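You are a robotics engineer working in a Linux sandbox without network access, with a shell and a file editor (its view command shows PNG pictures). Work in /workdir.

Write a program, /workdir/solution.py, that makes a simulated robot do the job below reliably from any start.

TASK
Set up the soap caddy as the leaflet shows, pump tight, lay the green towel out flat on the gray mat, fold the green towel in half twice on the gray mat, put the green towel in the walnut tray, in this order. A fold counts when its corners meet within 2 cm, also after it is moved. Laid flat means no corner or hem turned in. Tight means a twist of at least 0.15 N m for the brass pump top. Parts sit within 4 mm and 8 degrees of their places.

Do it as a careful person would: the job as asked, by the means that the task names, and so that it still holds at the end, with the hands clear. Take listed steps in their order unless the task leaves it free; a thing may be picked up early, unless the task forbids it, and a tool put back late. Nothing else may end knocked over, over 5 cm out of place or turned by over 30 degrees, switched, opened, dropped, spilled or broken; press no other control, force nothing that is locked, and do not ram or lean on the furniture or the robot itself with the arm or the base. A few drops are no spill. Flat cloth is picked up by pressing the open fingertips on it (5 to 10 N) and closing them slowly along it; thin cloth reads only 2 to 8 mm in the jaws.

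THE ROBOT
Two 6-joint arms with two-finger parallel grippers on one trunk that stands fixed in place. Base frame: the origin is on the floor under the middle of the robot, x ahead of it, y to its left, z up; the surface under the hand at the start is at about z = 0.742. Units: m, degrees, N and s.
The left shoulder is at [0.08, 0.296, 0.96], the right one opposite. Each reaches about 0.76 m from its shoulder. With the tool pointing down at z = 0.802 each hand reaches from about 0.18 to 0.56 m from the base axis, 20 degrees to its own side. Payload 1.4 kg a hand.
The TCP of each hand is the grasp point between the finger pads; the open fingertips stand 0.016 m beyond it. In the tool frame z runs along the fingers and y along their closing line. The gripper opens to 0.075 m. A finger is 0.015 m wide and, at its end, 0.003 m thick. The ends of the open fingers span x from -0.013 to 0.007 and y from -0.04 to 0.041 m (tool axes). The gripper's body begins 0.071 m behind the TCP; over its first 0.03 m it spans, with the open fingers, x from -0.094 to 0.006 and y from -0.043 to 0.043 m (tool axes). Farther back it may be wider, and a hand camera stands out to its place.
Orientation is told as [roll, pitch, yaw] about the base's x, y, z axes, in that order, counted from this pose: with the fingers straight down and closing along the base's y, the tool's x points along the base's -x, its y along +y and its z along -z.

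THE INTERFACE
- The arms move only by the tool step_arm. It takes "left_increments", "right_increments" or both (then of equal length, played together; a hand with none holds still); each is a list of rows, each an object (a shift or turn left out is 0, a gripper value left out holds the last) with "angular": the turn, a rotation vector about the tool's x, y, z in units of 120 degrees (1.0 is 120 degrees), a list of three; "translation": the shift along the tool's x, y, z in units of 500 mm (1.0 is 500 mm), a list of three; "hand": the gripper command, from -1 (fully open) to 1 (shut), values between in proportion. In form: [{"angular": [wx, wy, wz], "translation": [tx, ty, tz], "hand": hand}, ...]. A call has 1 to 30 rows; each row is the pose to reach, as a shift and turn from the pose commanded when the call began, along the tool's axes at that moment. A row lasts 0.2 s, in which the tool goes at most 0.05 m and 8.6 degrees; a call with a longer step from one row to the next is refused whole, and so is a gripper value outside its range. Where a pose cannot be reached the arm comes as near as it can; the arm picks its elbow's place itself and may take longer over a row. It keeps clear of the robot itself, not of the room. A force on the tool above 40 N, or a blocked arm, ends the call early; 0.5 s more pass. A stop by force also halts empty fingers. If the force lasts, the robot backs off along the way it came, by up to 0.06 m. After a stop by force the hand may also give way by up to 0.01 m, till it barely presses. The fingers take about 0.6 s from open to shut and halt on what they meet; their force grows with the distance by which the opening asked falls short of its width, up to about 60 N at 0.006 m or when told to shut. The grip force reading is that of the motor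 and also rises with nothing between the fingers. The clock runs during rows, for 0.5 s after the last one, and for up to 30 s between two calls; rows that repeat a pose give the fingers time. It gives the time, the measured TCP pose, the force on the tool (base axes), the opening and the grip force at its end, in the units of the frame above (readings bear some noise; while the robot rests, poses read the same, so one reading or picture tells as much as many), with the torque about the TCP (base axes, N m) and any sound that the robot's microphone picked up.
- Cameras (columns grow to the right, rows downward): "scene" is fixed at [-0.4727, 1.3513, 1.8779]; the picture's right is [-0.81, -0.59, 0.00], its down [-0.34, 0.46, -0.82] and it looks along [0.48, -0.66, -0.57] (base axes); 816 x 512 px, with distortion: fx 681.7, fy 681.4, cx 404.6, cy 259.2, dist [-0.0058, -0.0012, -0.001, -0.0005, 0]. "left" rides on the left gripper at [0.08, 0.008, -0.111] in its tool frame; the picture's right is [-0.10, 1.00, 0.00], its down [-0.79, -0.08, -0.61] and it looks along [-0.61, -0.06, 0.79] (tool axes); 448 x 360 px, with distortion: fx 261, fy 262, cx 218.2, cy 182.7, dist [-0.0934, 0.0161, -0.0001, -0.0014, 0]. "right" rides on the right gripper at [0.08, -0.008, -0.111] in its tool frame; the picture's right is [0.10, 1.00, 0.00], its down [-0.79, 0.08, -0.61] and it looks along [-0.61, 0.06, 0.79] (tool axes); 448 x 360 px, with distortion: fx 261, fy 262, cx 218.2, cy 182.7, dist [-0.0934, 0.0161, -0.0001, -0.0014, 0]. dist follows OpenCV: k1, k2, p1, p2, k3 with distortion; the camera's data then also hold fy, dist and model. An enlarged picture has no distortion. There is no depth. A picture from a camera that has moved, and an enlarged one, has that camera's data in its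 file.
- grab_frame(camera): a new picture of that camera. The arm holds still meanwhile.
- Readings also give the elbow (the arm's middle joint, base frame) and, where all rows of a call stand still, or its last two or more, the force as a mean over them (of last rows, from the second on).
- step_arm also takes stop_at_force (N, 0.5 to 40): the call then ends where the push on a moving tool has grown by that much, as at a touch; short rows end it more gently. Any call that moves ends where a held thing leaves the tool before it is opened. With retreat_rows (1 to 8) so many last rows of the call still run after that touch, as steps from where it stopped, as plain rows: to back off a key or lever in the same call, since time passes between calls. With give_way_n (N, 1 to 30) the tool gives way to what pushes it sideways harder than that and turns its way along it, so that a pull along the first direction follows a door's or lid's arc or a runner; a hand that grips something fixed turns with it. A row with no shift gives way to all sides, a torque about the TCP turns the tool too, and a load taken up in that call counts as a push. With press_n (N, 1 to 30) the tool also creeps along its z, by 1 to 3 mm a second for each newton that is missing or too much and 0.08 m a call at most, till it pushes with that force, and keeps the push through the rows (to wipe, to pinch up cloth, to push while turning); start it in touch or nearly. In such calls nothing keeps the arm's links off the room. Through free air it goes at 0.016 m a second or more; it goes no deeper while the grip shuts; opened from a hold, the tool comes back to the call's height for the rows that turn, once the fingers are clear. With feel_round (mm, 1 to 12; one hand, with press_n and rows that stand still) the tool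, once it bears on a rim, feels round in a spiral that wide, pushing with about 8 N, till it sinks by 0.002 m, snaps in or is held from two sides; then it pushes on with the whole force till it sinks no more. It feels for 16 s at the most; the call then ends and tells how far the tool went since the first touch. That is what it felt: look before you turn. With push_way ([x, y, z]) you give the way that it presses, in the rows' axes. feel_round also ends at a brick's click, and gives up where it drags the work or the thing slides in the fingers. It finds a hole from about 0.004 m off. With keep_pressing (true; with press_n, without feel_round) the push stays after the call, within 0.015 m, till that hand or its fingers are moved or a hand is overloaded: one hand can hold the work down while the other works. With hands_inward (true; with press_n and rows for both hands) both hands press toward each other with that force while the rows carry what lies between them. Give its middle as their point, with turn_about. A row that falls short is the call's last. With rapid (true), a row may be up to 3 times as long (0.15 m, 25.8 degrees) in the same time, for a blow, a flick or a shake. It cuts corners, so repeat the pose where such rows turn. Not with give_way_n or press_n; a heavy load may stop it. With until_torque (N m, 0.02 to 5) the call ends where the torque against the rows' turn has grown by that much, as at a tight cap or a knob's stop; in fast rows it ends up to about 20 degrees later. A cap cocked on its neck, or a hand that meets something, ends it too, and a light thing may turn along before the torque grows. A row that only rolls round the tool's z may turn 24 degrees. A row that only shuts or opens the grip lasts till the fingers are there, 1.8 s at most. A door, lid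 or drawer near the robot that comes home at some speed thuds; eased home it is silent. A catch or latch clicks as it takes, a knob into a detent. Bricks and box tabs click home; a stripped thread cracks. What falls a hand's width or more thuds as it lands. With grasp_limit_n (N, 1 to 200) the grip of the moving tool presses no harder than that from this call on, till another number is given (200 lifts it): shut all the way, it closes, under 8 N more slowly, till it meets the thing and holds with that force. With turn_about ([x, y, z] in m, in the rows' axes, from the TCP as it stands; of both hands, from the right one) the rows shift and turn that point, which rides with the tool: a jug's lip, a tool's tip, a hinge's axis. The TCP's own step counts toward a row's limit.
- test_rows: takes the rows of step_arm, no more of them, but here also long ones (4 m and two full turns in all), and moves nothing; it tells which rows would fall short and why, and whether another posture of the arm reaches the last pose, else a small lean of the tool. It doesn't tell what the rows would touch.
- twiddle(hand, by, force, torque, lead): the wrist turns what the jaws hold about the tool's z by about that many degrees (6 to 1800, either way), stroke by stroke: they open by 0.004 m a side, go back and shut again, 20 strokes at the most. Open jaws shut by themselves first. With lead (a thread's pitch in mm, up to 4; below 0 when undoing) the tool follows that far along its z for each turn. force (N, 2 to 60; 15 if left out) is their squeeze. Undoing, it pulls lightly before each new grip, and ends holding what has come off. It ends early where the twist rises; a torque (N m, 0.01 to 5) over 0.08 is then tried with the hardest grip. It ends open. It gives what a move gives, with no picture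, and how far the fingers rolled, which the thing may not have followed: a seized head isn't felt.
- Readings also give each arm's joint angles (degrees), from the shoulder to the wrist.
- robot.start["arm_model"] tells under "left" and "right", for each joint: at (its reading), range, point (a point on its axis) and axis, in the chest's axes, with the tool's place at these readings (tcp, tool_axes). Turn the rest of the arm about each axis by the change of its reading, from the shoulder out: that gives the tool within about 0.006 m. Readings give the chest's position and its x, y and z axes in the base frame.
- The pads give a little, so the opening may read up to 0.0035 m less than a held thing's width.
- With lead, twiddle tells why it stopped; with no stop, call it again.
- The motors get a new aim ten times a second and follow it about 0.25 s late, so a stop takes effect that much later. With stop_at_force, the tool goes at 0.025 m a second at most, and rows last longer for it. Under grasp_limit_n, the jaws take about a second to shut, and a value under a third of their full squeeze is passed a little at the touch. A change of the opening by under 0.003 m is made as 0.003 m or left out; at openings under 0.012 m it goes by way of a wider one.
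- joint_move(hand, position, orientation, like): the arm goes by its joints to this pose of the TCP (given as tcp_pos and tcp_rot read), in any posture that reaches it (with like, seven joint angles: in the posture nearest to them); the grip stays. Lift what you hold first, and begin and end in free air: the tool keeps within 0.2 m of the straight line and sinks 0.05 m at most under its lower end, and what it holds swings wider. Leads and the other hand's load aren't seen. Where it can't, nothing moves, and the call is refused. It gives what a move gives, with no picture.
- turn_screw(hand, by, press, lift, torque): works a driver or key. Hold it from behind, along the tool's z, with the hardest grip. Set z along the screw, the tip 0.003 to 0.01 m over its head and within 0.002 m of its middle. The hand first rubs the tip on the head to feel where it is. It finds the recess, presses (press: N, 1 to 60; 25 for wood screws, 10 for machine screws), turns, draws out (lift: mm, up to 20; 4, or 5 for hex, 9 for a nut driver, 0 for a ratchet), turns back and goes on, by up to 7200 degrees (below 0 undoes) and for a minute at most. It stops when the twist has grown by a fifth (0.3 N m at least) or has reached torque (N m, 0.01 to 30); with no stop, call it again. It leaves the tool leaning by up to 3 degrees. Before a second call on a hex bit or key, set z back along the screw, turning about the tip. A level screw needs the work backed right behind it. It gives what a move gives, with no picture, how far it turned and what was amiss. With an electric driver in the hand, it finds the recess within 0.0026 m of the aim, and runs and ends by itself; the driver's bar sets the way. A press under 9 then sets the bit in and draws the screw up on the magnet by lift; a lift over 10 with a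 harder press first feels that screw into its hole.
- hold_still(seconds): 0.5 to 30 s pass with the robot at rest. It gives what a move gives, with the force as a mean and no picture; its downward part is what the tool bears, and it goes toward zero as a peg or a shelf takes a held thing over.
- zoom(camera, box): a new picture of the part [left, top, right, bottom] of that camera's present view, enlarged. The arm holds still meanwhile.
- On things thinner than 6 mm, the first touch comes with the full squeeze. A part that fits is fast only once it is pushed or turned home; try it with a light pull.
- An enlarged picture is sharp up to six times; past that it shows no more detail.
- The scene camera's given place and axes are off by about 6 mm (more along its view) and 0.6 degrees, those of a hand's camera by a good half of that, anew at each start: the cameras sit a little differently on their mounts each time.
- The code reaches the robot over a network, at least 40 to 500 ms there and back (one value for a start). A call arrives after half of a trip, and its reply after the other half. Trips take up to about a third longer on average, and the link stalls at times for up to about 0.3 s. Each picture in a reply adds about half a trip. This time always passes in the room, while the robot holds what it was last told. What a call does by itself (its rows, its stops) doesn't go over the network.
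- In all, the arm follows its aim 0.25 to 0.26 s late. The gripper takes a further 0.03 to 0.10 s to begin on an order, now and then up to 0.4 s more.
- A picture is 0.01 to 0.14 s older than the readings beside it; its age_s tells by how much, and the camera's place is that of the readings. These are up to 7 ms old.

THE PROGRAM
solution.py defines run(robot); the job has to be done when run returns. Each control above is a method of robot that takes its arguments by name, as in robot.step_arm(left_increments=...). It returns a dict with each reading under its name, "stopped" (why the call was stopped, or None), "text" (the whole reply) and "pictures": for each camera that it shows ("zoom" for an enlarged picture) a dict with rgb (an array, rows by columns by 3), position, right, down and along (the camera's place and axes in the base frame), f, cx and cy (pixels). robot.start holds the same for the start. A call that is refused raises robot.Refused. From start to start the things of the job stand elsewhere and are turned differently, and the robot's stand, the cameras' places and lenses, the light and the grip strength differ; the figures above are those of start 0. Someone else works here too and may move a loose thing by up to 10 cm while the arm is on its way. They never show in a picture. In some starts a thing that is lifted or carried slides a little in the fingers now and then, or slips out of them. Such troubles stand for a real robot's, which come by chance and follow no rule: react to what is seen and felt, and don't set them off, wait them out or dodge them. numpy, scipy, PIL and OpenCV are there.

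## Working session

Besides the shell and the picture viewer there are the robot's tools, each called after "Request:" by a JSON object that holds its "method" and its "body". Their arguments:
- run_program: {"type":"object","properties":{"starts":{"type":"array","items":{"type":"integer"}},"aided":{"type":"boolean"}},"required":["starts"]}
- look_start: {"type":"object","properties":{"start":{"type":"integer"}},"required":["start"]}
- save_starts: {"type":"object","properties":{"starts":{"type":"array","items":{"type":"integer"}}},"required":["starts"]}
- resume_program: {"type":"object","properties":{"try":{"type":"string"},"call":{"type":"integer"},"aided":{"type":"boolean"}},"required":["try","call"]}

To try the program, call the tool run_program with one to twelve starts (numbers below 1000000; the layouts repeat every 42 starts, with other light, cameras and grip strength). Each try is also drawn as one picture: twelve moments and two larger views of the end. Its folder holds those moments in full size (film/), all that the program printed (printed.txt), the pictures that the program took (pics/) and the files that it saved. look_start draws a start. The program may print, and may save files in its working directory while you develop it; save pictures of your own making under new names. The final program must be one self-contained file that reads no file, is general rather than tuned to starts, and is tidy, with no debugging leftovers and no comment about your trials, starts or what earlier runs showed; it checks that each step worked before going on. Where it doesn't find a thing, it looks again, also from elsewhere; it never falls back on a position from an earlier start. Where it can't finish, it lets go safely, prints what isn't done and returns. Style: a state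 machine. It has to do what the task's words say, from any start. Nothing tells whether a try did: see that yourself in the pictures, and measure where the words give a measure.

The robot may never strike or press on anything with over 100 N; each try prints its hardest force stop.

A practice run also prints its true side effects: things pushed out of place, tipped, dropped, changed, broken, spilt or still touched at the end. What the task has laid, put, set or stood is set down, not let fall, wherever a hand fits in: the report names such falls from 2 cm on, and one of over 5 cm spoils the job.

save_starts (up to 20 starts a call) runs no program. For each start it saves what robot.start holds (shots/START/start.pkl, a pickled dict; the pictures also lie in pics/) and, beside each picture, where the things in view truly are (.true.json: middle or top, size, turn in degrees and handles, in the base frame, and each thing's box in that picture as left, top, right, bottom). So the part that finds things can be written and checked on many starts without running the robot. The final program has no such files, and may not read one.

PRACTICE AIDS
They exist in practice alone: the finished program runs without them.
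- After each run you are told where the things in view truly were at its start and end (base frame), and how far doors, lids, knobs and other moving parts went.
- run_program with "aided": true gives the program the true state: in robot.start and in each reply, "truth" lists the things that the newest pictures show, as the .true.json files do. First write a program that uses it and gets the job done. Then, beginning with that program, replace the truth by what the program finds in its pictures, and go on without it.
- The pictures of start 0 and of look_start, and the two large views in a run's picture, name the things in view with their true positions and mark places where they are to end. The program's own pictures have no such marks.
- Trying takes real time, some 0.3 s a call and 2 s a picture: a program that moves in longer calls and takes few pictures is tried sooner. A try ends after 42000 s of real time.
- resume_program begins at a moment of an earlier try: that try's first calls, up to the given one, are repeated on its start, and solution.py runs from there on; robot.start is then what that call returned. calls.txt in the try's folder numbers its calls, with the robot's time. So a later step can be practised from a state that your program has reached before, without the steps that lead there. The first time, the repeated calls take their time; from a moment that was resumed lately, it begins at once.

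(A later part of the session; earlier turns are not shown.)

```bash
cd /workdir/dev; cat src/10_geometry.py src/40_motion.py
```

```text
"""Sets up the soap caddy, then spreads the towel, folds it twice and lays it in the tray.

The job is a state machine (class Job, at the end). Above it stand its means: the arms'
kinematics, models of the things, edge fitting in the hand cameras' pictures (which also
calibrates the arms), motion with collision checks, and the handling of parts and of cloth.
Lengths are in m, angles in radians; poses are 4 x 4 matrices in the base frame.
"""
import copy
import itertools
from collections import Counter
from types import SimpleNamespace

import cv2
import numpy as np
from scipy.sparse.csgraph import dijkstra
from scipy.spatial.distance import cdist
from scipy.spatial.transform import Rotation

DEG = np.pi / 180
TABLE = 0.740
MAT_TOP = 0.742
OPEN = 0.075
FINGERTIP = 0.016
UP = np.array([0.0, 0.0, 1.0])


class Setback(Exception):
    """A step did not work out and may be tried again."""


# ---------------------------------------------------------------- poses

def turn(axis, angle):
    """Turn about the x, y or z axis; an array of angles gives an array of poses."""
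    i, j = {'x': (1, 2), 'y': (2, 0), 'z': (0, 1)}[axis]
    out = np.zeros(np.shape(angle) + (4, 4)) + np.eye(4)
    out[..., i, i] = out[..., j, j] = np.cos(angle)
    out[..., j, i] = np.sin(angle)
    out[..., i, j] = -np.sin(angle)
    return out


def shift(offset):
    out = np.zeros(np.shape(offset)[:-1] + (4, 4)) + np.eye(4)
    out[..., :3, 3] = offset
    return out


def spin(vector):
    out = np.eye(4)
    out[:3, :3] = Rotation.from_rotvec(vector).as_matrix()
    return out


def raised(pose, height):
    return shift(np.multiply.outer(height, UP)) @ pose


def inverse(pose):
    return np.linalg.inv(pose)


def apply(pose, points):
    """Points (n x 3) carried by one pose or by each of an array of poses."""
    points = np.asarray(points, float)
    if points.ndim == 1:
        return pose[..., :3, :3] @ points + pose[..., :3, 3]
    return points @ np.swapaxes(pose[..., :3, :3], -1, -2) + pose[..., None, :3, 3]


def norm(vectors):
    return np.linalg.norm(vectors, axis=-1)


def unit(vectors):
    return vectors / np.maximum(norm(vectors), 1e-12)[..., None]


def bearing(vector):
    return np.arctan2(vector[..., 1], vector[..., 0])


def heading(angle):
    return np.stack([np.cos(angle), np.sin(angle), np.zeros(np.shape(angle))], -1)


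def wrap(angle, period=2 * np.pi):
    return (angle + period / 2) % period - period / 2


def between(first, second):
    """Shift and rotation vector, in base axes, from one pose to another."""
    return second[:3, 3] - first[:3, 3], Rotation.from_matrix(second[:3, :3] @ first[:3, :3].T).as_rotvec()


def nudged(pose, offset, vector):
    """The pose shifted, and turned about its own origin, in base axes."""
    return shift(pose[:3, 3] + offset) @ spin(vector) @ shift(-pose[:3, 3]) @ pose


def line(first, second, step=0.015, twist=6 * DEG):
    """Evenly spaced poses after the first one up to the second."""
    offset, vector = between(first, second)
    count = max(1, int(np.ceil(max(norm(offset) / step, norm(vector) / twist))))
    return np.array([nudged(first, offset * k / count, vector * k / count) for k in range(1, count + 1)])


def hand_pose(position, yaw=0.0, tilt=0.0, lean=0.0):
    """Fingers down, camera facing yaw; tilt swings the fingers that way, lean swings them sideways."""
    return shift(position) @ turn('z', yaw) @ turn('y', np.pi - np.asarray(tilt)) @ turn('x', lean)


def grid(*axes):
    """All combinations of the given values, as one flat array for each axis."""
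    return [axis.ravel() for axis in np.meshgrid(*axes, indexing='ij')]


# ---------------------------------------------------------------- kinematics

ARM_BASE = {'left': np.array([0.06, 0.3, 0.96]), 'right': np.array([0.06, -0.3, 0.96])}
LINKS = [('z', (0, 0, 0)), ('y', (0.02, 0, 0)), ('y', (0, 0, 0.264)), ('y', (-0.06, 0, 0.245)),
         ('x', (0, 0, 0.074)), ('z', (0, 0, 0))]
WRIST_TO_TCP = np.array([0.044, 0.0, 0.1663])
JOINT_LOW = np.array([-140, -60, 32, -87, -87, -117]) * DEG
JOINT_HIGH = np.array([140, 115, 150, 87, 87, 117]) * DEG
JOINT_RESERVE = np.array([5, 2, 12, 1.5, 1.5, 1.5]) * DEG
LINK_MASSES = [(1, 1.4, (0, 0, 0.13)), (2, 1.0, (-0.03, 0, 0.12)), (3, 0.5, (0, 0, 0.04)),
               (4, 0.4, (0, 0, 0)), (5, 0.7, (0.005, 0, 0.07))]


def link_frames(side, joints):
    frame, frames = shift(ARM_BASE[side]), []
    for k, (axis, offset) in enumerate(LINKS):
        frame = frame @ shift(offset) @ turn(axis, joints[..., k])
        frames.append(frame)
    return frames


def forward(side, joints):
    return link_frames(side, joints)[-1] @ shift(WRIST_TO_TCP)


def joint_axes(frames):
    """A point on each joint's axis, and its direction."""
    points = np.stack([frame[..., :3, 3] for frame in frames], -2)
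    axes = np.stack([frame[..., :3, 'xyz'.index(link[0])] for frame, link in zip(frames, LINKS)], -2)
    return points, axes


def backward(side, pose):
    """Joint angles for a pose or an array of poses; out of reach, the elbow is past its limit."""
    wrist = apply(pose, -WRIST_TO_TCP) - ARM_BASE[side]
    swing = bearing(wrist)
    rest = turn('z', -swing) @ pose
    pitch = np.arctan2(rest[..., 0, 2], rest[..., 2, 2]) % (2 * np.pi)
    out = norm(wrist[..., :2]) - 0.02 - 0.074 * np.sin(pitch)
    high = wrist[..., 2] - 0.074 * np.cos(pitch)
    upper, lower = 0.264, np.hypot(0.06, 0.245)
    bend = np.arccos(np.clip((out ** 2 + high ** 2 - upper ** 2 - lower ** 2) / (2 * upper * lower), -1, 1))
    shoulder = np.arctan2(out, high) - np.arctan2(lower * np.sin(bend), upper + lower * np.cos(bend))
    elbow = bend + np.arctan2(0.06, 0.245)
    return np.stack([swing, shoulder, elbow, pitch - shoulder - elbow,
                     -np.arcsin(np.clip(rest[..., 1, 2], -1, 1)),
                     np.arctan2(rest[..., 1, 0], rest[..., 1, 1])], -1)


def leeway(joints, reserve=0.0):
    """How far the joints are from their nearest limit."""
    return (np.minimum(joints - JOINT_LOW, JOINT_HIGH - joints) + reserve).min(-1)


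def gravity_load(side, joints):
    """Torque of the arm's own weight on joints 2 to 5, in units of its usual size."""
    frames = link_frames(side, joints)
    points, axes = joint_axes(frames)
    torque = np.zeros(np.shape(joints))
    for link, mass, centre in LINK_MASSES:
        lever = apply(frames[link], centre)[..., None, :] - points
        torque[..., :link + 1] += (np.cross(lever, -9.81 * mass * UP) * axes).sum(-1)[..., :link + 1]
    return torque[..., 1:5] / [6, 3, 0.5, 0.3]


class Rig:
    """How an arm and its camera truly stand, as against the motors' readings.

    The values are 6 joint offsets, 4 sags under load, 3 backlashes, 6 errors of the camera's mount
    and 8 of length (the base's place, the two long links, the tool's place).
    """
    SPREAD = np.array([0.01] * 3 + [0.05] * 3 + [0.006] * 4 + [0.002] * 3 + [0.003] * 3 + [0.006] * 3
                      + [0.015] * 3 + [0.002] * 2 + [0.004] * 3)

    def __init__(self, side, stated_mount):
        self.side = side
        self.stated_mount = stated_mount
        self.values = np.zeros(len(self.SPREAD))

    def basis(self, joints, play):
        out = np.zeros(np.shape(joints) + (13,))
        out[..., range(6), range(6)] = 1
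        out[..., range(1, 5), range(6, 10)] = gravity_load(self.side, joints)
        out[..., (0, 4, 5), range(10, 13)] = (play + 0 * joints)[..., (0, 4, 5)]
        return out

    def error(self, joints, play=0.0):
        """True joint angles less the read ones; play tells which way each joint last went."""
        return self.basis(joints, play) @ self.values[:13]

    @staticmethod
    def stretch(frames):
        """The directions in which the errors of length move the tool."""
        hand = frames[5][..., :3, :3]
        return np.concatenate([np.eye(3) + 0 * hand, frames[1][..., :3, 2:3], frames[2][..., :3, 2:3], hand], -1)

    def tool(self, frames):
        return shift(self.stretch(frames) @ self.values[19:]) @ frames[-1] @ shift(WRIST_TO_TCP)

    def firmness(self):
        """Inverse covariance of the values: each is small, and so is their effect on the TCP's usual place."""
        place = ARM_BASE[self.side] + [0.33, 0, -0.12]
        joints = backward(self.side, hand_pose(place))
        frames = link_frames(self.side, joints)
        pivots, axes = joint_axes(frames)
        effect = np.hstack([np.cross(axes, place - pivots).T @ self.basis(joints, 0), np.zeros((3, 6)),
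                            self.stretch(frames)])
        return np.diag(self.SPREAD ** -2) + effect.T @ effect / 0.004 ** 2

    def mount(self):
        return self.stated_mount @ shift(self.values[13:16]) @ spin(self.values[16:19])


# ---------------------------------------------------------------- moving

FRICTION = np.array([0.24, 0.6, 0.56, 0.28, 0.34, 0.27]) * DEG
JOINT_COST = np.array([1.3, 1.3, 1.1, 0.9, 0.9, 0.8])
TABLE_SLAB = Solid(shift([0.5, 0, TABLE - 0.5]), (2, 3, 1))
OVER_THE_TABLE = Solid(shift([0.7, 0, 0.345]), (1, 2, 1))
LINE_OF_SIGHT = unit(np.array([0.0, -0.36, 1.0]))


class Arm:
    """One arm: its latest readings, what it holds, and its calibrated kinematics.

    Joint angles are in the motors' terms, poses are true ones. The wind is how far the command
    leads each joint to overcome its friction; the slack is what the last picture showed to be off.
    """

    def __init__(self, side, start):
        self.side, self.way = side, 1 if side == 'left' else -1
        self.play, self.wind, self.slack = np.zeros((3, 6))
        self.opening = OPEN
        self.held, self.grasp = None, None
        self.note(start)
        self.rig = Rig(side, inverse(forward(side, self.joints)) @ stated_camera(start['pictures'][side]))

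    def note(self, reply):
        roll, pitch, yaw = np.array(reply[f'{self.side}_tcp_rot']) * DEG
        pose = shift(reply[f'{self.side}_tcp_pos']) @ turn('z', yaw) @ turn('y', pitch) @ turn('x', roll)
        self.joints = backward(self.side, pose @ turn('y', np.pi))
        self.width = reply[f'{self.side}_grip_width']
        self.carry_along()

    def carry_along(self):
        if self.held:
            self.held.pose = self.pose() @ self.grasp

    def frames(self, joints):
        return link_frames(self.side, joints + self.rig.error(joints, self.play) + self.slack)

    def pose(self, joints=None):
        return self.rig.tool(self.frames(self.joints if joints is None else joints))

    def solve(self, poses):
        stretch = self.rig.stretch(link_frames(self.side, backward(self.side, poses))) @ self.rig.values[19:]
        joints = backward(self.side, shift(-stretch) @ poses)
        return joints - self.rig.error(joints, self.play) - self.slack

    def outward(self, place):
        """The direction from the arm's base to a place."""
        return bearing(place - ARM_BASE[self.side])

    def balls(self, joints):
        """The arm and the hand's body as balls: centres and radii. The camera is the last."""
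        frames = self.frames(joints)
        sets = [(frames[link], np.array(balls)) for link, balls in ARM_BALLS.items()]
        sets.append((self.rig.tool(frames), HAND_BALLS))
        return (np.concatenate([apply(frame, balls[:, :3]) for frame, balls in sets], -2),
                np.concatenate([balls[:, 3] for _, balls in sets]))

    def obstacle(self, joints=None):
        joints = self.joints if joints is None else joints
        centres, radii = self.balls(joints)
        fingers = apply(self.pose(joints), finger_points(self.width)[::4])
        return Balls(np.vstack([centres, fingers]), np.concatenate([radii, np.full(len(fingers), 0.008)]))

    def room(self, joints, obstacles, points):
        """Clearance of the arm and of these points of the tool frame, for each set of joint angles."""
        centres, radii = self.balls(joints)
        links = len(radii) - len(HAND_BALLS)
        to_itself = (norm(centres[..., :links, :] - centres[..., -1:, :]) - radii[:links] - radii[-1]).min(-1)
        moving = len(ARM_BALLS[1])
        body = np.minimum(to_itself, gap(centres[..., moving:, :], radii[moving:], obstacles)) - 0.004
        return np.minimum(body, gap(apply(self.pose(joints), points), 0.0, obstacles))

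    def tool_points(self):
        """The fingers and what they hold, as points of the tool frame."""
        load = [solid.skin() for solid in self.held.solids(self.grasp)] if self.held else []
        return np.vstack([finger_points(self.width)] + load)

    def commands(self, path):
        """The joint angles to command along a path, from the present ones on, and the winds there."""
        path = np.vstack([self.joints, path])
        winds = [self.wind]
        for step in np.diff(path, axis=0):
            winds.append(np.clip(winds[-1] + 5 * step, -FRICTION, FRICTION))
        return path + winds, np.array(winds)


def joint_line(first, second):
    count = int(np.abs(second - first).max() / (1.5 * DEG)) + 1
    return np.linspace(first, second, count + 1)[1:]


def resample(values, stations, wanted):
    return np.stack([np.interp(wanted, stations, column) for column in np.transpose(values)], -1)


def as_row(step, opening):
    return {'translation': (step[:3, 3] / 0.5).tolist(),
            'angular': (Rotation.from_matrix(step[:3, :3]).as_rotvec() / (120 * DEG)).tolist(),
            'hand': float(np.clip(1 - 2 * opening / OPEN, -1, 1))}


class Body:
    """The robot with what it knows of the room: moves that keep clear of things, and pictures."""

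    def __init__(self, robot):
        self.robot = robot
        self.left, self.right = Arm('left', robot.start), Arm('right', robot.start)
        self.things = make_things()
        self.unseen = {'table': OVER_THE_TABLE, 'ahead': Solid(shift([1.02, 0, 0.88]), (1, 2, 0.3)),
                       'right': Solid(shift([0.5, -0.93, 1]), (2, 1, 2))}
        self.random = np.random.default_rng(0)
        self.wood, self.reply = {}, robot.start

    def other(self, arm):
        return self.left if arm is self.right else self.right

    def solids(self, *but):
        return others(self.things.values(), *but)

    def furniture(self):
        return [TABLE_SLAB, *ROBOT_BODY, *self.unseen.values()]

    def obstacles(self, arm, *but):
        return self.furniture() + self.solids(arm.held, *but) + [self.other(arm).obstacle()]

    def send(self, **arguments):
        """Calls step_arm and takes in its readings; tells whether the rows ran to their end."""
        self.reply = self.robot.step_arm(**arguments)
        self.left.note(self.reply)
        self.right.note(self.reply)
        if self.left.held and 'left the tool' in (self.reply['stopped'] or ''):
            self.lose(self.left)
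        return not self.reply['stopped'] and 'out of reach' not in self.reply['text']

    def drive(self, paths, pace=0.04, twist=8 * DEG, wait=0, **options):
        """Plays paths of joint angles (equally long, by arm); tells whether they ran to their end."""
        plans = {arm: arm.commands(path) for arm, path in paths.items()}
        effort = 1e-6
        for arm, (commands, _) in plans.items():
            poses = forward(arm.side, commands)
            steps = inverse(poses[:-1]) @ poses[1:]
            effort = np.maximum(effort, np.maximum(norm(steps[:, :3, 3]) / pace,
                                                   Rotation.from_matrix(steps[:, :3, :3]).magnitude() / twist))
        stations = np.concatenate([[0], np.cumsum(effort)])
        moments = np.append(np.linspace(0, stations[-1], int(np.ceil(stations[-1])) + 1), [stations[-1]] * wait)
        for first in range(0, len(moments) - 1, 30):
            chunk, rows = moments[first:first + 31], {}
            for arm, (commands, winds) in plans.items():
                poses = forward(arm.side, resample(commands, stations, chunk))
                rows[f'{arm.side}_increments'] = [as_row(step, arm.opening) for step in inverse(poses[0]) @ poses[1:]]
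                arm.wind = resample(winds, stations, chunk[-1])
                for step in np.diff(resample(commands - winds, stations, chunk), axis=0):
                    arm.play = np.clip(arm.play + step / 0.003, -1, 1)
            if not self.send(**rows, **options):
                return False
        return True

    @staticmethod
    def lose(arm):
        thing, arm.held.pose, arm.held = arm.held, None, None
        raise Setback(f'the {thing.name} slipped out of the jaws')

    def follow(self, courses, **options):
        """Moves tools through poses (equally many, by arm)."""
        paths = {arm: arm.solve(np.array(poses)) for arm, poses in courses.items()}
        for arm, path in paths.items():
            if leeway(path, JOINT_RESERVE).min() < min(0, leeway(arm.joints, JOINT_RESERVE)):
                raise Setback(f"a move lies beyond the {arm.side} arm's reach")
        return self.drive(paths, **options)

    def glide(self, arm, *poses, **options):
        """Moves the tool in straight lines through the poses."""
        corners = [arm.pose(), *poses]
        return self.follow({arm: np.vstack([line(a, b, 0.004, 2 * DEG) for a, b in zip(corners, poses)])}, **options)

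    def rise(self, arm, height=0.055):
        """Lifts the tool straight up, as far of that height as it reaches."""
        path = arm.solve(raised(arm.pose(), np.arange(0.005, height + 0.001, 0.005)))
        reachable = np.append(leeway(path, JOINT_RESERVE) >= 0, False).argmin()
        if reachable:
            self.drive({arm: path[:reachable]}, pace=0.015)

    def settle(self, arm, pose, within=0.0006, tries=3):
        """Works off what the soft joints leave of the way to a pose in free air."""
        for _ in range(tries):
            offset, vector = between(arm.pose(), pose)
            if norm(offset * [1, 1, 0.6]) < within and norm(vector) < 15 * within:
                break
            self.glide(arm, pose)

    def set_jaws(self, arms, opening, force=200, wait=1, **options):
        for arm in arms:
            arm.opening = opening
        return self.drive({arm: [arm.joints] for arm in arms}, wait=wait, grasp_limit_n=force, **options)

    def waypoints(self, arm, ends):
        """Joint angles that a detour may pass: above the straight way, beside it, and anywhere near."""
        first, last = arm.pose(ends)
        midway, normal = line(first, last, 0.08, 1.0), self.random.normal
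        above = [raised(pose, np.array([0.025, 0.05, 0.09, 0.14, 0.18])) for pose in [first, *midway]]
        beside = shift(normal(size=(50, 3)) * [0.08, 0.08, 0.008]) @ self.random.choice(midway, 50)
        scattered = ends.mean(0) + normal(size=(120, 6)) * [0.4, 0.4, 0.4, 0.5, 0.3, 0.7]
        return np.vstack([arm.solve(np.vstack(above + [beside] * bool(arm.held))), scattered])

    def route(self, arm, goal, margin):
        """A clear path of joint angles to the goal, or None. What is held stays low, and upright if it is."""
        obstacles, points = self.obstacles(arm), arm.tool_points()
        ends = np.array([arm.joints, goal])
        end_poses, end_room = arm.pose(ends), arm.room(ends, obstacles, points)
        upright = arm.held and (end_poses @ arm.grasp)[:, 2, 2].min() > 0.95

        def allowed(joints):
            poses = arm.pose(joints)
            needed = (end_room + 0.2 * cdist(poses[:, :3, 3], end_poses[:, :3, 3])).min(-1) - 0.002
            good = arm.room(joints, obstacles, points) >= np.minimum(margin, needed)
            if arm.held:
                good &= poses[:, 2, 3] < end_poses[:, 2, 3].max() + 0.2
            return good & ((poses @ arm.grasp)[:, 2, 2] > 0.92) if upright else good

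        if end_room[1] < -0.005:
            return None
        if allowed(joint_line(*ends)).all():
            return joint_line(*ends)
        stops = self.waypoints(arm, ends)
        stops = np.vstack([ends, stops[(leeway(stops) > 3 * DEG) & allowed(stops)][:55]])
        costs = cdist(stops * JOINT_COST, stops * JOINT_COST) + 0.1
        if arm.held:
            costs += 12 * np.maximum(arm.pose(stops)[:, 2, 3] - end_poses[:, 2, 3].max(), 0)
        for share in (0.5, 0.25, 0.75):
            i, j = np.nonzero(np.triu(np.isfinite(costs), 1))
            barred = ~allowed(stops[i] + share * (stops[j] - stops[i]))
            costs[i[barred], j[barred]] = costs[j[barred], i[barred]] = np.inf
        for _ in range(250):
            distances, previous = dijkstra(costs, indices=1, return_predecessors=True)
            if not np.isfinite(distances[0]):
                break
            here, legs = 0, []
            while here != 1:
                legs.append(joint_line(stops[here], stops[previous[here]]))
                if not allowed(legs[-1]).all():
                    costs[here, previous[here]] = costs[previous[here], here] = np.inf
                    break
                here = previous[here]
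            else:
                return np.vstack(legs)
        return None

    def travel(self, arm, pose, margin=0.018, **options):
        """Takes the tool to a pose on a path that keeps clear of everything known."""
        arm.slack = np.zeros(6)
        goal = arm.solve(pose)
        routes = (self.route(arm, goal, share * margin) for share in (1, 0.7, 0.5) if leeway(goal, JOINT_RESERVE) > 0)
        path = next((route for route in routes if route is not None), None)
        if path is None:
            raise Setback(f'no clear way for the {arm.side} arm')
        if not self.drive({arm: path}, **options):
            raise Setback(f'the {arm.side} arm was stopped on its way')

    def posture(self, arm, swing, reach, height, tilt, twist=0):
        """A pose given about the arm's own base, in degrees; swing and twist count away from the other arm."""
        way = arm.way * DEG
        place = ARM_BASE[arm.side] * [1, 1, 0] + reach * heading(swing * way) + height * UP
        return hand_pose(place, (swing + twist) * way, tilt * DEG)

    def park(self, arm):
        self.travel(arm, self.posture(arm, -3, 0.26, 0.99, 10))

    def picture(self, arm, target=None, width=None):
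        """A view from the hand's camera: the whole one, or enlarged to that width around a target."""
        box = WHOLE_VIEW
        if target is not None:
            local = apply(inverse(arm.pose() @ arm.rig.mount()), target)
            size = np.array(WHOLE_VIEW[2:])
            half = size / 2 * np.clip(260 * width / norm(local) / size[1], 0.25, 1)
            middle = np.clip(size / 2 + 255 * local[:2] / local[2], half, size - half)
            box = np.concatenate([middle - half, middle + half]).round().astype(int).tolist()
        picture = self.robot.zoom(camera=arm.side, box=box)['pictures']['zoom']
        view = View(picture, arm, self.wood.get(arm.side))
        view.blank(self.other(arm).obstacle())
        self.wood[arm.side] = view.wood
        return view

    def aim(self, arm, target, distance, unlike=(), slant=0.0, subject=None):
        """Brings the camera to look at a target, from near the given slant and unlike the given views."""
        yaw, tilt, lean, span = grid(np.arange(-180, 180, 15) * DEG, np.arange(-35, 66, 10) * DEG,
                                     np.array([-20, 0, 20]) * DEG, distance * np.array([0.85, 1, 1.2, 1.5]))
        cameras = hand_pose(np.zeros(3), yaw, tilt, lean) @ arm.rig.mount()
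        rays = cameras[:, :3, :3] @ LINE_OF_SIGHT
        eyes = target - rays * span[:, None]
        poses = hand_pose(eyes - cameras[:, :3, 3], yaw, tilt, lean)
        joints = arm.solve(poses)
        cost = 0.4 * norm((joints - arm.joints) * JOINT_COST) + 2.5 * np.abs(np.log(span / distance))
        cost += 1.5 * (np.arccos(-rays[:, 2]) - slant) ** 2
        for view in unlike:
            cost += 2 * np.exp(-(norm(rays - unit(target - view.eye)) / 0.45) ** 2)
        order = np.argsort(cost)
        obstacles, points = self.obstacles(arm), arm.tool_points()[::3]
        screens = [solid for solid in self.solids(subject) + ROBOT_BODY if solid.distance(target) > 0.015]
        for batch in np.array_split(order[leeway(joints[order]) > 4 * DEG], 8):
            for k in batch[arm.room(joints[batch], obstacles, points) > 0.025]:
                if not any(solid.hides(eyes[k], target, 0.008) for solid in screens):
                    return self.travel(arm, poses[k])
        raise Setback(f'no place for the {arm.side} camera to look from')
```

```bash
cd /workdir/dev; cat src/70_cloth.py src/80_towel.py
```

```text
# ---------------------------------------------------------------- seeing and holding cloth

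TOWEL_SIZES = np.array([(0.355, 0.255), (0.355, 0.128), (0.18, 0.13)])
TIP = np.array([0.0, 0.0, FINGERTIP])
AHEAD, LEFT = np.eye(3)[:2]
EMPTY = 0.0008
HOVER = 0.06


def on_mat(place, height=0.0):
    return np.append(place[:2], MAT_TOP + height)


def hand_yaw(arm):
    return bearing(arm.pose()[:3, 1]) - np.pi / 2


def fingertips(arm):
    return apply(arm.pose(), TIP)


def corner_pinch(corner, yaw=None):
    """The spot, yaws and opening for a pinch at a corner; unless a yaw is given, the jaws close across it."""
    tip, inward = corner
    return on_mat(tip + 0.018 * inward), bearing(inward) + np.array([0, np.pi]) if yaw is None else [yaw], 0.05


class Patch:
    """The towel as these views show it from above: its outline, and where that runs out of sight.

    The smallest rectangle around it has its length along a direction that points to the left.
    """
    CELL = 0.002

    def __init__(self, views, around, solids, layers=1, reach=0.4):
        self.views, self.solids = views, solids
        green, hidden = True, False
        for height in (0.002 * layers, 0.005 * layers):
            self.chart = Chart(around[:2] - reach, around[:2] + reach, MAT_TOP + height, self.CELL)
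            total, count = self.chart.votes(views, GREEN, solids)
            green, hidden = green & (total > 0.5 * count), hidden | (count == 0)
        green = cv2.morphologyEx(cv2.morphologyEx(np.uint8(green), cv2.MORPH_OPEN, disc(1)), cv2.MORPH_CLOSE, disc(3))
        rings = cv2.findContours(green, cv2.RETR_EXTERNAL, cv2.CHAIN_APPROX_NONE)[0]
        ring = max(rings, key=cv2.contourArea, default=np.zeros((3, 1, 2), np.int32))
        self.area = cv2.contourArea(ring) * self.CELL ** 2
        self.outline = self.chart.place(ring[:, 0])
        self.inside = self.chart.points[cv2.drawContours(np.zeros_like(green), [ring], 0, 1, -1) > 0]
        self.middle = self.inside.mean(0)
        self.unsure = self.outline[cv2.dilate(np.uint8(hidden), disc(3))[ring[:, 0, 1], ring[:, 0, 0]] > 0]
        box = self.chart.place(cv2.boxPoints(cv2.minAreaRect(ring)))
        sides = sorted(np.diff(box[:3], axis=0), key=norm, reverse=True)
        self.size = norm(np.array(sides))
        self.along = heading(bearing(sides[0]) % np.pi)
        self.across = np.cross(self.along, UP)

    def corner(self, way, near=None, within=0.04):
        """The outline's farthest point that way (near a place, if given), and the direction from it into the cloth."""
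        reach = self.outline @ unit(way)
        if near is not None:
            reach -= 10 * np.maximum(norm((self.outline - near)[:, :2]) - within, 0)
        tip = self.outline[reach > reach.max() - 0.0015]
        tip = tip[norm(tip - self.outline[reach.argmax()]) < 0.015].mean(0)
        inside = self.inside - tip
        return tip, unit(inside[norm(inside) < 0.04].sum(0))

    def sharp_corners(self):
        before, after = (unit(np.roll(self.outline, k, 0) - self.outline) for k in (14, -14))
        sharpness = norm(before + after) * np.sign(np.cross(before, after)[:, 2])
        found = []
        while sharpness.max() > 1:
            best = sharpness.argmax()
            found.append(self.corner(-before[best] - after[best], self.outline[best], 0.01))
            sharpness[norm(self.outline - self.outline[best]) < 0.035] = 0
        return found

    def square_corner(self, end, side):
        """Where a rectangular towel has its corner: at the left or right end (1, -1), far or near (1, -1)."""
        return self.corner(end * self.along + side * self.across)[0]

    def end(self, end):
        """The middle of a rectangular towel's left or right end."""
        return (self.square_corner(end, 1) + self.square_corner(end, -1)) / 2

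    def misfit(self, folds):
        """How far the outline and its corners are off the rectangle of a towel with so many folds."""
        half, axes = TOWEL_SIZES[folds] / 2, np.array([self.along, self.across])
        signs = np.array(list(itertools.product((-1, 1), repeat=2)))
        corners = np.array([self.square_corner(*sign) for sign in signs])
        short = (half - (corners - self.middle) @ axes.T * signs).sum(-1) / np.sqrt(2)
        beyond = (np.abs((self.outline - self.middle) @ axes.T) - half).max(-1)
        return max(short.max(), np.abs(beyond).max())

    def share(self, folds=0):
        """Its area as a share of that of a towel with so many folds."""
        return self.area / TOWEL_SIZES[folds].prod()

    def is_neat(self, folds):
        """Whether it is a towel that lies flat or evenly folded, with no corner or hem turned in."""
        return self.share(folds) > 0.958 and self.misfit(folds) < (0.012 if folds else 0.015)

    def overhang(self, pose, size):
        """How far the outline passes beyond a rectangle."""
        return (np.abs(apply(inverse(pose), self.outline)[:, :2]) - np.array(size[:2]) / 2).max()

    def hem(self, start, end):
        """From 0 to 1: how plainly an edge of cloth runs all the way from one place to another."""
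        across = np.cross(UP, unit(end - start)) * np.linspace(-0.008, 0.008, 17)[:, None]
        strip = np.linspace(start, end, 100)[:, None] + across
        total, count = np.zeros((2, len(strip)))
        for view in self.views:
            light = np.log(sample(view.rgb, view.project(strip)) + 4)
            contrast = norm(np.diff(cv2.GaussianBlur(light, (0, 0), 0.7, sigmaY=3), axis=1)).max(1) / 0.025
            contrast += np.ptp(sample(view.likeness(GREEN), view.project(strip)), axis=1) > 0.8
            seen = view.shows(strip, self.solids).all(1)
            total, count = total + seen * np.minimum(contrast, 1), count + seen
        return (total / np.maximum(count, 1)).sum() / max((count > 0).sum(), 1)

    def edge(self, side):
        """The left and right corners on the far (1) or near (-1) side of a towel that lies about flat."""
        return [self.corner(end * LEFT + side * AHEAD) for end in (1, -1)]

    def upper_edge(self):
        """The left and right corners of the upper flap's long edge, for a towel folded along its diagonal."""
        edges = []
        for end in (1, -1):
            wedge, inward = self.corner(end * LEFT), -end * LEFT
            starts = [wedge[0] + 0.06 * inward + rise * AHEAD for rise in np.arange(0.025, 0.066, 0.01)]
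            ends = [wedge[0] + 0.18 * inward + rise * AHEAD for rise in np.arange(0.09, 0.151, 0.01)]
            plain = max(self.hem(*pair) for pair in itertools.product(starts, ends))
            edges.append(([wedge, self.corner(AHEAD + 0.7 * inward)][::end], plain))
        print(' flaps', [round(e[1], 2) for e in edges])  # DEV
        return ranked(edges)[0][0]


class Hands:
    """Pinches cloth, and leads it along paths of the fingertips with one hand or both."""

    def __init__(self, body):
        self.body = body

    def patch(self, views, around, layers=1, reach=0.4):
        tray = self.body.things['tray']
        return Patch(views, around, self.body.solids(tray) + ROBOT_BODY, layers, reach)

    def strain(self, arm, poses, opening, shun_other=True):
        """The cost of each of these hand poses in reach and room."""
        joints = arm.solve(poses)
        cost = shortfall(np.minimum(leeway(joints), joints[..., 2] - 43 * DEG), -DEG, 12 * DEG)
        obstacles = self.body.obstacles(arm)[:None if shun_other else -1]
        some = np.isfinite(cost)
        room = arm.room(joints[some], obstacles, finger_points(opening)[::2] - [0, 0, 0.012])
        cost[some] += shortfall(room, 0.0, 0.012)
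        return cost

    def go_to_best(self, arm, poses, costs):
        if not np.isfinite(costs.min()):
            raise Setback(f'the {arm.side} hand lacks the reach or the room')
        self.body.travel(arm, poses[costs.argmin()])

    def approaches(self, arm, spot, yaws, opening, lean=0.0):
        """Hand poses for a pinch at a spot, turned about to one of the yaws, and their costs."""
        yaw, swerve, tilt = grid(yaws, np.arange(-60, 61, 5) * DEG, np.arange(-30, 51, 5) * DEG)
        poses = hand_pose(spot + opening / 2 * abs(np.sin(lean)) * UP, yaw + swerve, tilt, lean) @ shift(-TIP)
        costs = self.strain(arm, poses, opening) + self.strain(arm, raised(poses, HOVER), opening)
        return poses, costs + 3 * tilt ** 2 + 6 * swerve ** 2 + 0.3 * wrap(yaw - arm.outward(spot)) ** 2

    def poise(self, arm, spot, yaws, opening, lean=0.0):
        """Brings the open hand over a spot; gives the pose to pinch in."""
        poses, costs = self.approaches(arm, spot, yaws, opening, lean)
        p = poses[costs.argmin()]; print('poise', arm.side, spot * 1e3, round(costs.min(), 1), np.array([wrap(bearing(p[:3, 1]) - np.pi / 2 - yaws[0], np.pi), np.arcsin(p[2, 0])]) / DEG)  # DEV
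        arm.opening = opening
        self.go_to_best(arm, raised(poses, HOVER), costs)
        return poses[costs.argmin()]

    def drift(self, arm, mark, outward, layers=1):
        """How far a mark on the outline lies from where it was taken to be, as the poised hand's camera shows it."""
        patch = self.patch([self.body.picture(arm)], mark, layers, 0.05)
        offset = on_mat(patch.corner(outward, mark, 0.015)[0]) - on_mat(mark)
        print(' drift', arm.side, offset * 1e3)  # DEV
        if norm(offset) > 0.025:
            raise Setback('the towel has moved')
        return offset

    def poise_at_corner(self, arm, corner, yaw=None):
        pose = self.poise(arm, *corner_pinch(corner, yaw))
        return shift(self.drift(arm, corner[0], -corner[1])) @ pose

    def pinch(self, poses):
        """Comes down to these poses (by arm), presses the fingertips on the cloth and closes them along it."""
        body = self.body
        for height in (0.015, 0.0):
            body.follow({arm: [raised(pose, height)] for arm, pose in poses.items()}, pace=0.01)
        rows = {f'{arm.side}_increments': [as_row(np.eye(4), arm.opening * min(1, k / 8)) for k in range(11, -2, -1)]
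                for arm in poses}
        if not body.send(**rows, press_n=5, grasp_limit_n=200):
            body.set_jaws(poses, 0.0, wait=3)
        for arm in poses:
            arm.opening = 0.0
            print(' pinched', arm.side, arm.width, between(poses[arm], arm.pose())[0] * 1e3)  # DEV
        if min(arm.width for arm in poses) < EMPTY:
            raise Setback('the jaws missed the towel')

    def course(self, arm, points, yaws, alone):
        """Hand poses along a path of the fingertips: steady, upright and near the yaws, as reach and room allow."""
        swerve, tilt = grid(np.arange(-60, 61, 15) * DEG, np.arange(-30, 81, 10) * DEG)
        poses = hand_pose(points[:, None], yaws[:, None] + swerve, tilt) @ shift(-TIP)
        costs = self.strain(arm, poses, 0.005, alone) + tilt ** 2 + swerve ** 2
        before, total, trail = arm.pose()[None], np.zeros(1), []
        for row, cost in zip(poses, costs):
            steps = total + 8 * cdist(row[:, :3, :3].reshape(-1, 9), before[:, :3, :3].reshape(-1, 9)) ** 2
            before, total = row, steps.min(1) + cost
            trail.append(steps.argmin(1))
        if not np.isfinite(total.min()):
            raise Setback(f'the {arm.side} hand cannot lead the towel there')
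        chosen = [total.argmin()]
        for previous in trail[:0:-1]:
            chosen.append(previous[chosen[-1]])
        print(' course', arm.side, np.array([swerve[chosen[0]], tilt[chosen[0]]]) / DEG, end='')  # DEV
        return poses[np.arange(len(points)), chosen[::-1]]

    def lead(self, ways, yaws=None, pace=0.025):
        """Moves the fingertips through points (equally many, by arm), the hands turning toward the yaws."""
        corners = {arm: np.vstack([fingertips(arm), way]) for arm, way in ways.items()}
        lengths = np.max([norm(np.diff(points, axis=0)) for points in corners.values()], 0)
        moments = np.hstack([np.linspace(k, k + 1, int(length / 0.03) + 2)[1:] for k, length in enumerate(lengths)])
        courses = {}
        for arm, points in corners.items():
            turns = hand_yaw(arm) + np.linspace(0, wrap(yaws[arm] - hand_yaw(arm)) if yaws else 0, len(moments))
            courses[arm] = self.course(arm, resample(points, range(len(points)), moments), turns, len(ways) == 1)
        for poses in zip(*courses.values()) if len(ways) == 2 else ():
            one, other = (arm.obstacle(arm.solve(pose)) for arm, pose in zip(courses, poses))
            if gap(one.centres, one.radii, [other]) < 0.005:
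                raise Setback('the hands would meet')
        self.carry(courses, pace)
        for arm in ways if len(ways) == 2 else ():
            self.note_pull(arm, courses[arm][-1])

    def carry(self, courses, pace):
        if not self.body.follow(courses, pace=pace) or min(arm.width for arm in courses) < EMPTY:
            raise Setback('the towel slipped or caught on something')

    def note_pull(self, arm, goal):
        """Taut cloth holds a hand back from its goal; the next move must not add that to the command again."""
        away = unit(fingertips(arm) - fingertips(self.body.other(arm)))
        behind = max(between(arm.pose(), goal)[0] @ away, 0.0)
        arm.wind = arm.wind + arm.solve(shift(behind * away) @ arm.pose()) - arm.solve(arm.pose())

    def let_go(self, arms, opening=0.045):
        self.body.set_jaws(arms, opening, wait=3)
        for arm in arms:
            self.body.rise(arm)

    def stand_by(self, arm):
        """Swings the arm out of the other's way, as far as there is room."""
        swings = np.arange(-10, 26, 5)
        poses = np.array([self.body.posture(arm, swing, 0.26, 0.99, 10) for swing in swings])
        self.go_to_best(arm, poses, self.strain(arm, poses, OPEN) - 0.01 * swings)

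    def lookout(self, arm, upward=0.0):
        """A view of the mat from high over the hand's half of it."""
        mat = self.body.things['mat'].pose[:3, 3]
        height, tilt = grid(np.arange(0.28, 0.43, 0.01), np.arange(0, 31, 5) * DEG)
        eyes = mat + np.stack([-0.16 - height * np.tan(tilt + 3 * DEG), 0.15 * arm.way + 0 * tilt, height], -1)
        poses = hand_pose(eyes, 0, tilt + upward) @ shift(-arm.rig.mount()[:3, 3])
        arm.opening = 0.015
        self.go_to_best(arm, poses, self.strain(arm, poses, 0.02) + tilt - 8 * height)
        return self.body.picture(arm)


# ---------------------------------------------------------------- spreading, folding and stowing the towel

HANDY_REACH = 0.42


class Laundry:
    """The steps with the towel. Paths are given as (ahead, left, up) from the middle of the working place."""

    def __init__(self, body, scout):
        self.body, self.scout, self.hands = body, scout, Hands(body)
        self.mat, self.tray = body.things['mat'], body.things['tray']
        self.both = (body.left, body.right)

    def centre(self):
        """Where the flat towel's middle is to lie: on the mat, as handy for the arms as that allows."""
        middle = on_mat(self.mat.pose[:3, 3])
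        return middle + np.clip(HANDY_REACH - middle[0], -0.015, 0.015) * AHEAD

    def span(self):
        return norm(fingertips(self.body.left) - fingertips(self.body.right))

    def look(self, layers=1):
        """The towel on the mat, as both cameras show it."""
        crossing_first = sorted(self.both, key=lambda arm: arm.way * (fingertips(arm) - self.centre())[1])
        views = [self.hands.lookout(arm) for arm in crossing_first]
        patch = self.hands.patch(views, self.centre(), layers)
        if len(patch.unsure):
            views += [self.hands.lookout(arm, 20 * DEG) for arm in self.both]
            patch = self.hands.patch(views, self.centre(), layers)
        return patch

    def look_at(self, arm, place, layers):
        views = []
        for distance in (0.32, 0.3):
            self.body.aim(arm, on_mat(place, 0.02), distance, views, 25 * DEG)
            views.append(self.body.picture(arm))
        return self.hands.patch(views, place, layers)

    def locate(self, layers):
        """The towel wherever it lies: on the mat, else as the hand on its side of the table sees it."""
        patch = self.look(layers)
        if patch.area > 0.006 and abs(patch.middle[1] - self.centre()[1]) < 0.19:
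            return patch
        for arm in self.both[::-1]:
            self.hands.stand_by(self.body.other(arm))
            patch = self.hands.patch(self.scout.sweep(arm), self.centre() + [0.1, 0.3 * arm.way, 0], 4)
            if patch.area > 0.006:
                return self.look_at(arm, patch.middle, 4)
        raise Setback('the towel was not found')

    def lead_both(self, path, span, toe=None, pace=0.025):
        """Leads the hands abreast along a path of (ahead, up), turning them outward to the toe (degrees)."""
        points = self.centre() + np.insert(path, 1, 0, axis=1)
        yaws = None if toe is None else {arm: arm.way * toe * DEG for arm in self.both}
        self.hands.lead({arm: points + span / 2 * arm.way * LEFT for arm in self.both}, yaws, pace)

    def stretch(self, ahead, height, most, toe):
        """Brings the hands abreast and draws them apart until the cloth between them is taut."""
        self.lead_both([(ahead, height)], self.span(), toe)
        while self.span() < most - 0.02:
            before = self.span()
            self.lead_both([(ahead, height)], min(before + 0.045, most))
            print(' span', round(self.span() * 1e3), end='')  # DEV
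            if self.span() < before + 0.015:
                break

    def put_down(self):
        """Lowers what the hands hold of the towel, away from the caddy and the table's edge."""
        places = {arm: fingertips(arm) - self.centre() for arm in self.both if not arm.opening and arm.width > EMPTY}
        for arm in [arm for arm, place in places.items() if place[2] < 0.04]:
            self.hands.let_go([arm])
            self.hands.stand_by(arm)
            del places[arm]
        for arm, place in places.items():
            if place[2] > 0.2 and len(places) == 1:
                place[:2] = -0.04, 0.13 * arm.way
        if places:
            self.hands.lead({arm: [self.centre() + np.clip(place, [-0.1, -1, 0], [0.12, 0.19, 0.03])]
                             for arm, place in places.items()})
            self.hands.let_go(places)

    def take_heap(self, patch):
        """Pinches the towel as it lies, by a tip that is easy to get at, else by its nearest edge. Gives the arm."""
        hands, random, aside = self.hands, self.body.random, patch.middle[1] - self.centre()[1]
        arm = self.body.left if (patch.middle[1] if abs(aside) < 0.15 else aside) > 0 else self.body.right
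        hands.stand_by(self.body.other(arm))
        tips = patch.sharp_corners() + [patch.corner(-heading(arm.outward(patch.middle) + random.normal() / 2))]
        costs = [hands.approaches(arm, *corner_pinch(tip))[1].min() + 0.4 * rank + 1.2 * random.random()
                 for rank, tip in enumerate(tips)]
        costs[-1] += 1
        print('tips', np.array(costs))  # DEV
        hands.pinch({arm: hands.poise_at_corner(arm, tips[np.argmin(costs)])})
        return arm

    def trail(self, arm):
        """Lets the towel hang from one hand, then lays it out toward that hand's side, its lowest corner trailing."""
        hands, side, here = self.hands, arm.way * LEFT, on_mat(fingertips(arm))
        middle = self.centre() + [-0.04, 0.01 if arm.way > 0 else -0.06, 0]
        inward = unit(middle - here)
        lift = [here + 0.04 * inward + 0.2 * UP, here + 0.12 * inward + 0.34 * UP, middle - 0.18 * side + 0.4 * UP]
        hands.lead({arm: lift}, {arm: -50 * arm.way * DEG})
        arc = [middle + out * side + up * UP for out, up in ((-0.12, 0.36), (0.04, 0.24), (0.18, 0.1))]
        hands.lead({arm: arc}, {arm: -70 * arm.way * DEG})

    def take_tail(self, arm):
        """Pinches the tip that trails on this hand's side while the other hand holds the towel."""
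        for last in (False, True):
            tail = self.hands.patch([self.hands.lookout(arm)], self.centre()).corner(arm.way * LEFT)
            if norm(tail[0] - fingertips(self.body.other(arm))) < 0.19:
                raise Setback('the towel hangs in a lump')
            try:
                return self.hands.pinch({arm: self.hands.poise_at_corner(arm, tail)})
            except Setback:
                if last:
                    raise
                self.hands.let_go([arm])

    def shake_out(self, patch):
        """Passes the towel from hand to hand until they hold opposite corners, and lays it down doubled."""
        arm = self.take_heap(patch)
        for passes_left in range(6, -1, -1):
            self.trail(arm)
            self.take_tail(self.body.other(arm))
            note(self, 'trail %s %.3f' % (arm.side, self.span()))  # DEV
            self.stretch(-0.03, 0.1, 0.43, -35)
            note(self, 'stretched %.3f' % self.span())  # DEV
            if self.span() > 0.39 or not passes_left:
                break
            self.lead_both([(-0.03, 0.035)], self.span() - 0.01)
            self.hands.let_go([arm])
            self.hands.stand_by(arm)
            arm = self.body.other(arm)
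        span = self.span() - 0.006
        self.lead_both([(0, 0.24), (0.14, 0.24)], span, -50)
        note(self, 'diagonal %.3f' % self.span(), 1)  # DEV
        arc = [(0.13, 0.215), (0.07, 0.19), (0, 0.15), (-0.07, 0.08), (-0.11, 0.02), (-0.115, 0.006)]
        self.lead_both(arc, span, -70)
        self.hands.let_go(self.both)

    def lay_out(self, edge, way):
        """Lifts the towel by the corners of a long edge and lays it down in a shallow arc, ahead (1) or back (-1)."""
        hands, normal = self.hands, np.cross(edge[0][0] - edge[1][0], UP)
        hands.pinch({arm: hands.poise_at_corner(arm, corner, bearing(normal) + arm.way * way * 35 * DEG)
                     for arm, corner in zip(self.both, edge)})
        note(self, 'edge %d' % way)  # DEV
        hands.lead({arm: [fingertips(arm) + 0.08 * UP] for arm in self.both})
        self.stretch(0, 0.25, 0.34, 20 * way)
        span = self.span() - 0.003
        self.lead_both([(-0.14 * way, 0.25)], span)
        note(self, 'hang %.3f' % self.span(), 1)  # DEV
        arc = np.array([(-0.135, 0.22), (-0.07, 0.19), (0, 0.135), (0.06, 0.07), (0.1, 0.02), (0.115, 0.003)])
        self.lead_both(arc * [way, 1], span, 35 * way)
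        hands.let_go(self.both)

    def folder(self):
        """The arm that reaches farther across the mat."""
        return self.body.left if self.centre()[1] > 0.03 else self.body.right

    def fold_lengthwise(self, patch):
        """Lays the near edge on the far one with both hands; a far towel is drawn closer on the way.

        The upper layer goes a little aside, as the inside of the second fold will push it out again.
        """
        hands, ahead, poses = self.hands, patch.across, {}
        for arm in self.both:
            tip, outward = patch.square_corner(arm.way, -1), arm.way * patch.along
            pose = hands.poise(arm, on_mat(tip + 0.012 * ahead - 0.02 * outward), [bearing(-outward)], 0.04)
            poses[arm] = shift(hands.drift(arm, tip, outward - ahead)) @ pose
        hands.pinch(poses)
        note(self, 'pinched')  # DEV
        draw = np.clip(patch.middle[0] + 0.05 - HANDY_REACH, 0, 0.11)
        path = [(-draw, 0.03), (0.033 - draw, 0.055), (0.113 - draw, 0.09)]
        hands.lead({arm: [on_mat(fingertips(arm) + forth * ahead, up) for forth, up in path] for arm in self.both},
                   pace=0.015)
        goals = {}
        for arm in self.both:
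            outward = arm.way * patch.along
            expected = patch.square_corner(arm.way, 1) - (draw + 0.015) * ahead
            seen = hands.patch([self.body.picture(arm)], expected, 1, 0.07).corner(outward + ahead, expected)[0]
            print(' far', (seen - expected) * 1e3)  # DEV
            goals[arm] = on_mat(seen - 0.035 * ahead - 0.02 * outward - 0.005 * self.folder().way * patch.along)
        note(self, 'apex', 1)  # DEV
        for path in ([(-0.035, 0.065), (-0.015, 0.045), (0, 0.03)], [(0, 0.02)]):
            hands.lead({arm: [goals[arm] + forth * ahead + up * UP for forth, up in path] for arm in self.both},
                       pace=0.012)
        note(self, 'over')  # DEV
        hands.let_go(self.both, 0.03)

    def pinch_end(self, arm, patch, end, bite, opening, layers, lean=0.0):
        """Pinches the middle of the folded towel's left or right end, the outer finger coming down beside it."""
        outward, mark = end * patch.along, patch.end(end)
        pose = self.hands.poise(arm, on_mat(mark - bite * outward), [bearing(patch.across)], opening, end * lean)
        self.hands.pinch({arm: shift(self.hands.drift(arm, mark, outward, layers) @ outward * outward) @ pose})

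    def fold_across(self, patch):
        """Lays one end on the other with one hand, drawing the towel within reach; the other hand's camera watches."""
        hands, arm = self.hands, self.folder()
        watcher, onward = self.body.other(arm), -arm.way * patch.along
        self.pinch_end(arm, patch, arm.way, 0.012, 0.055, 2)
        note(self, 'pinched')  # DEV
        draw = np.clip(abs(patch.end(watcher.way)[1] - ARM_BASE[arm.side][1]) - 0.39, 0, 0.09)
        path = [(0.01 - draw / 3, 0.04), (0.02 - draw, 0.06), (0.12 - draw, 0.11)]
        hands.lead({arm: [on_mat(patch.end(arm.way) + forth * onward, up) for forth, up in path]}, pace=0.015)
        seen = hands.patch([self.body.picture(watcher)], patch.end(watcher.way) - draw * onward, 2, 0.11)
        goal = np.mean([seen.corner(onward + side * patch.across,
                                    patch.square_corner(watcher.way, side) - draw * onward)[0] for side in (-1, 1)], 0)
        print(' end', draw, (goal - patch.end(watcher.way)) * 1e3)  # DEV
        hands.stand_by(watcher)
        for path in ([(0.175, 0.135), (0.09, 0.09), (0.036, 0.045)], [(0.034, 0.032)]):
            hands.lead({arm: [on_mat(goal - back * onward, up) for back, up in path]}, pace=0.015)
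        note(self, 'over', 1)  # DEV
        hands.let_go([arm], 0.04)

    def look_in_tray(self):
        """Finds the tray anew, and gives what shows of the towel in and around it."""
        arm = self.body.right
        if self.tray.pose is None:
            self.scout.search(arm, self.tray, [])
        patch = self.look_at(arm, self.tray.centre(), 4)
        if not self.scout.confirm(patch.views[-1:], self.tray):
            self.scout.search(arm, self.tray, patch.views)
        return patch

    def stow(self, patch):
        """Draws the folded towel into the tray by its right end, which keeps its layers in line."""
        hands, arm = self.hands, self.body.right
        hands.stand_by(self.body.left)
        self.look_in_tray()
        self.pinch_end(arm, patch, -1, 0.025, OPEN, 4, 14 * DEG)
        note(self, 'pinched')  # DEV
        swing = wrap(bearing(self.tray.pose[:3, 1]) - bearing(patch.along), np.pi)
        move = shift(self.tray.pose[:3, 3] + 0.006 * UP) @ turn('z', swing) @ shift(-on_mat(patch.middle))
        path = [(0, 0), (0, 0.03), (-0.02, 0.06), (0.13, 0.06), (0.04, 0.05), (0.01, 0.025), (0.01, 0.004)]
        stops = np.array([shift(back * patch.along + up * UP) @ arm.pose() for back, up in path])
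        stops[3:] = move @ stops[3:]
        stops = [stop for k, stop in enumerate(stops) if k not in (3, 4) or stop[1, 3] < stops[2, 1, 3]]
        for part in (stops[:-1], stops[-2:]):
            hands.carry({arm: np.vstack([line(a, b, 0.004, 2 * DEG) for a, b in zip(part, part[1:])])}, 0.015)
        hands.let_go([arm], 0.06)
```

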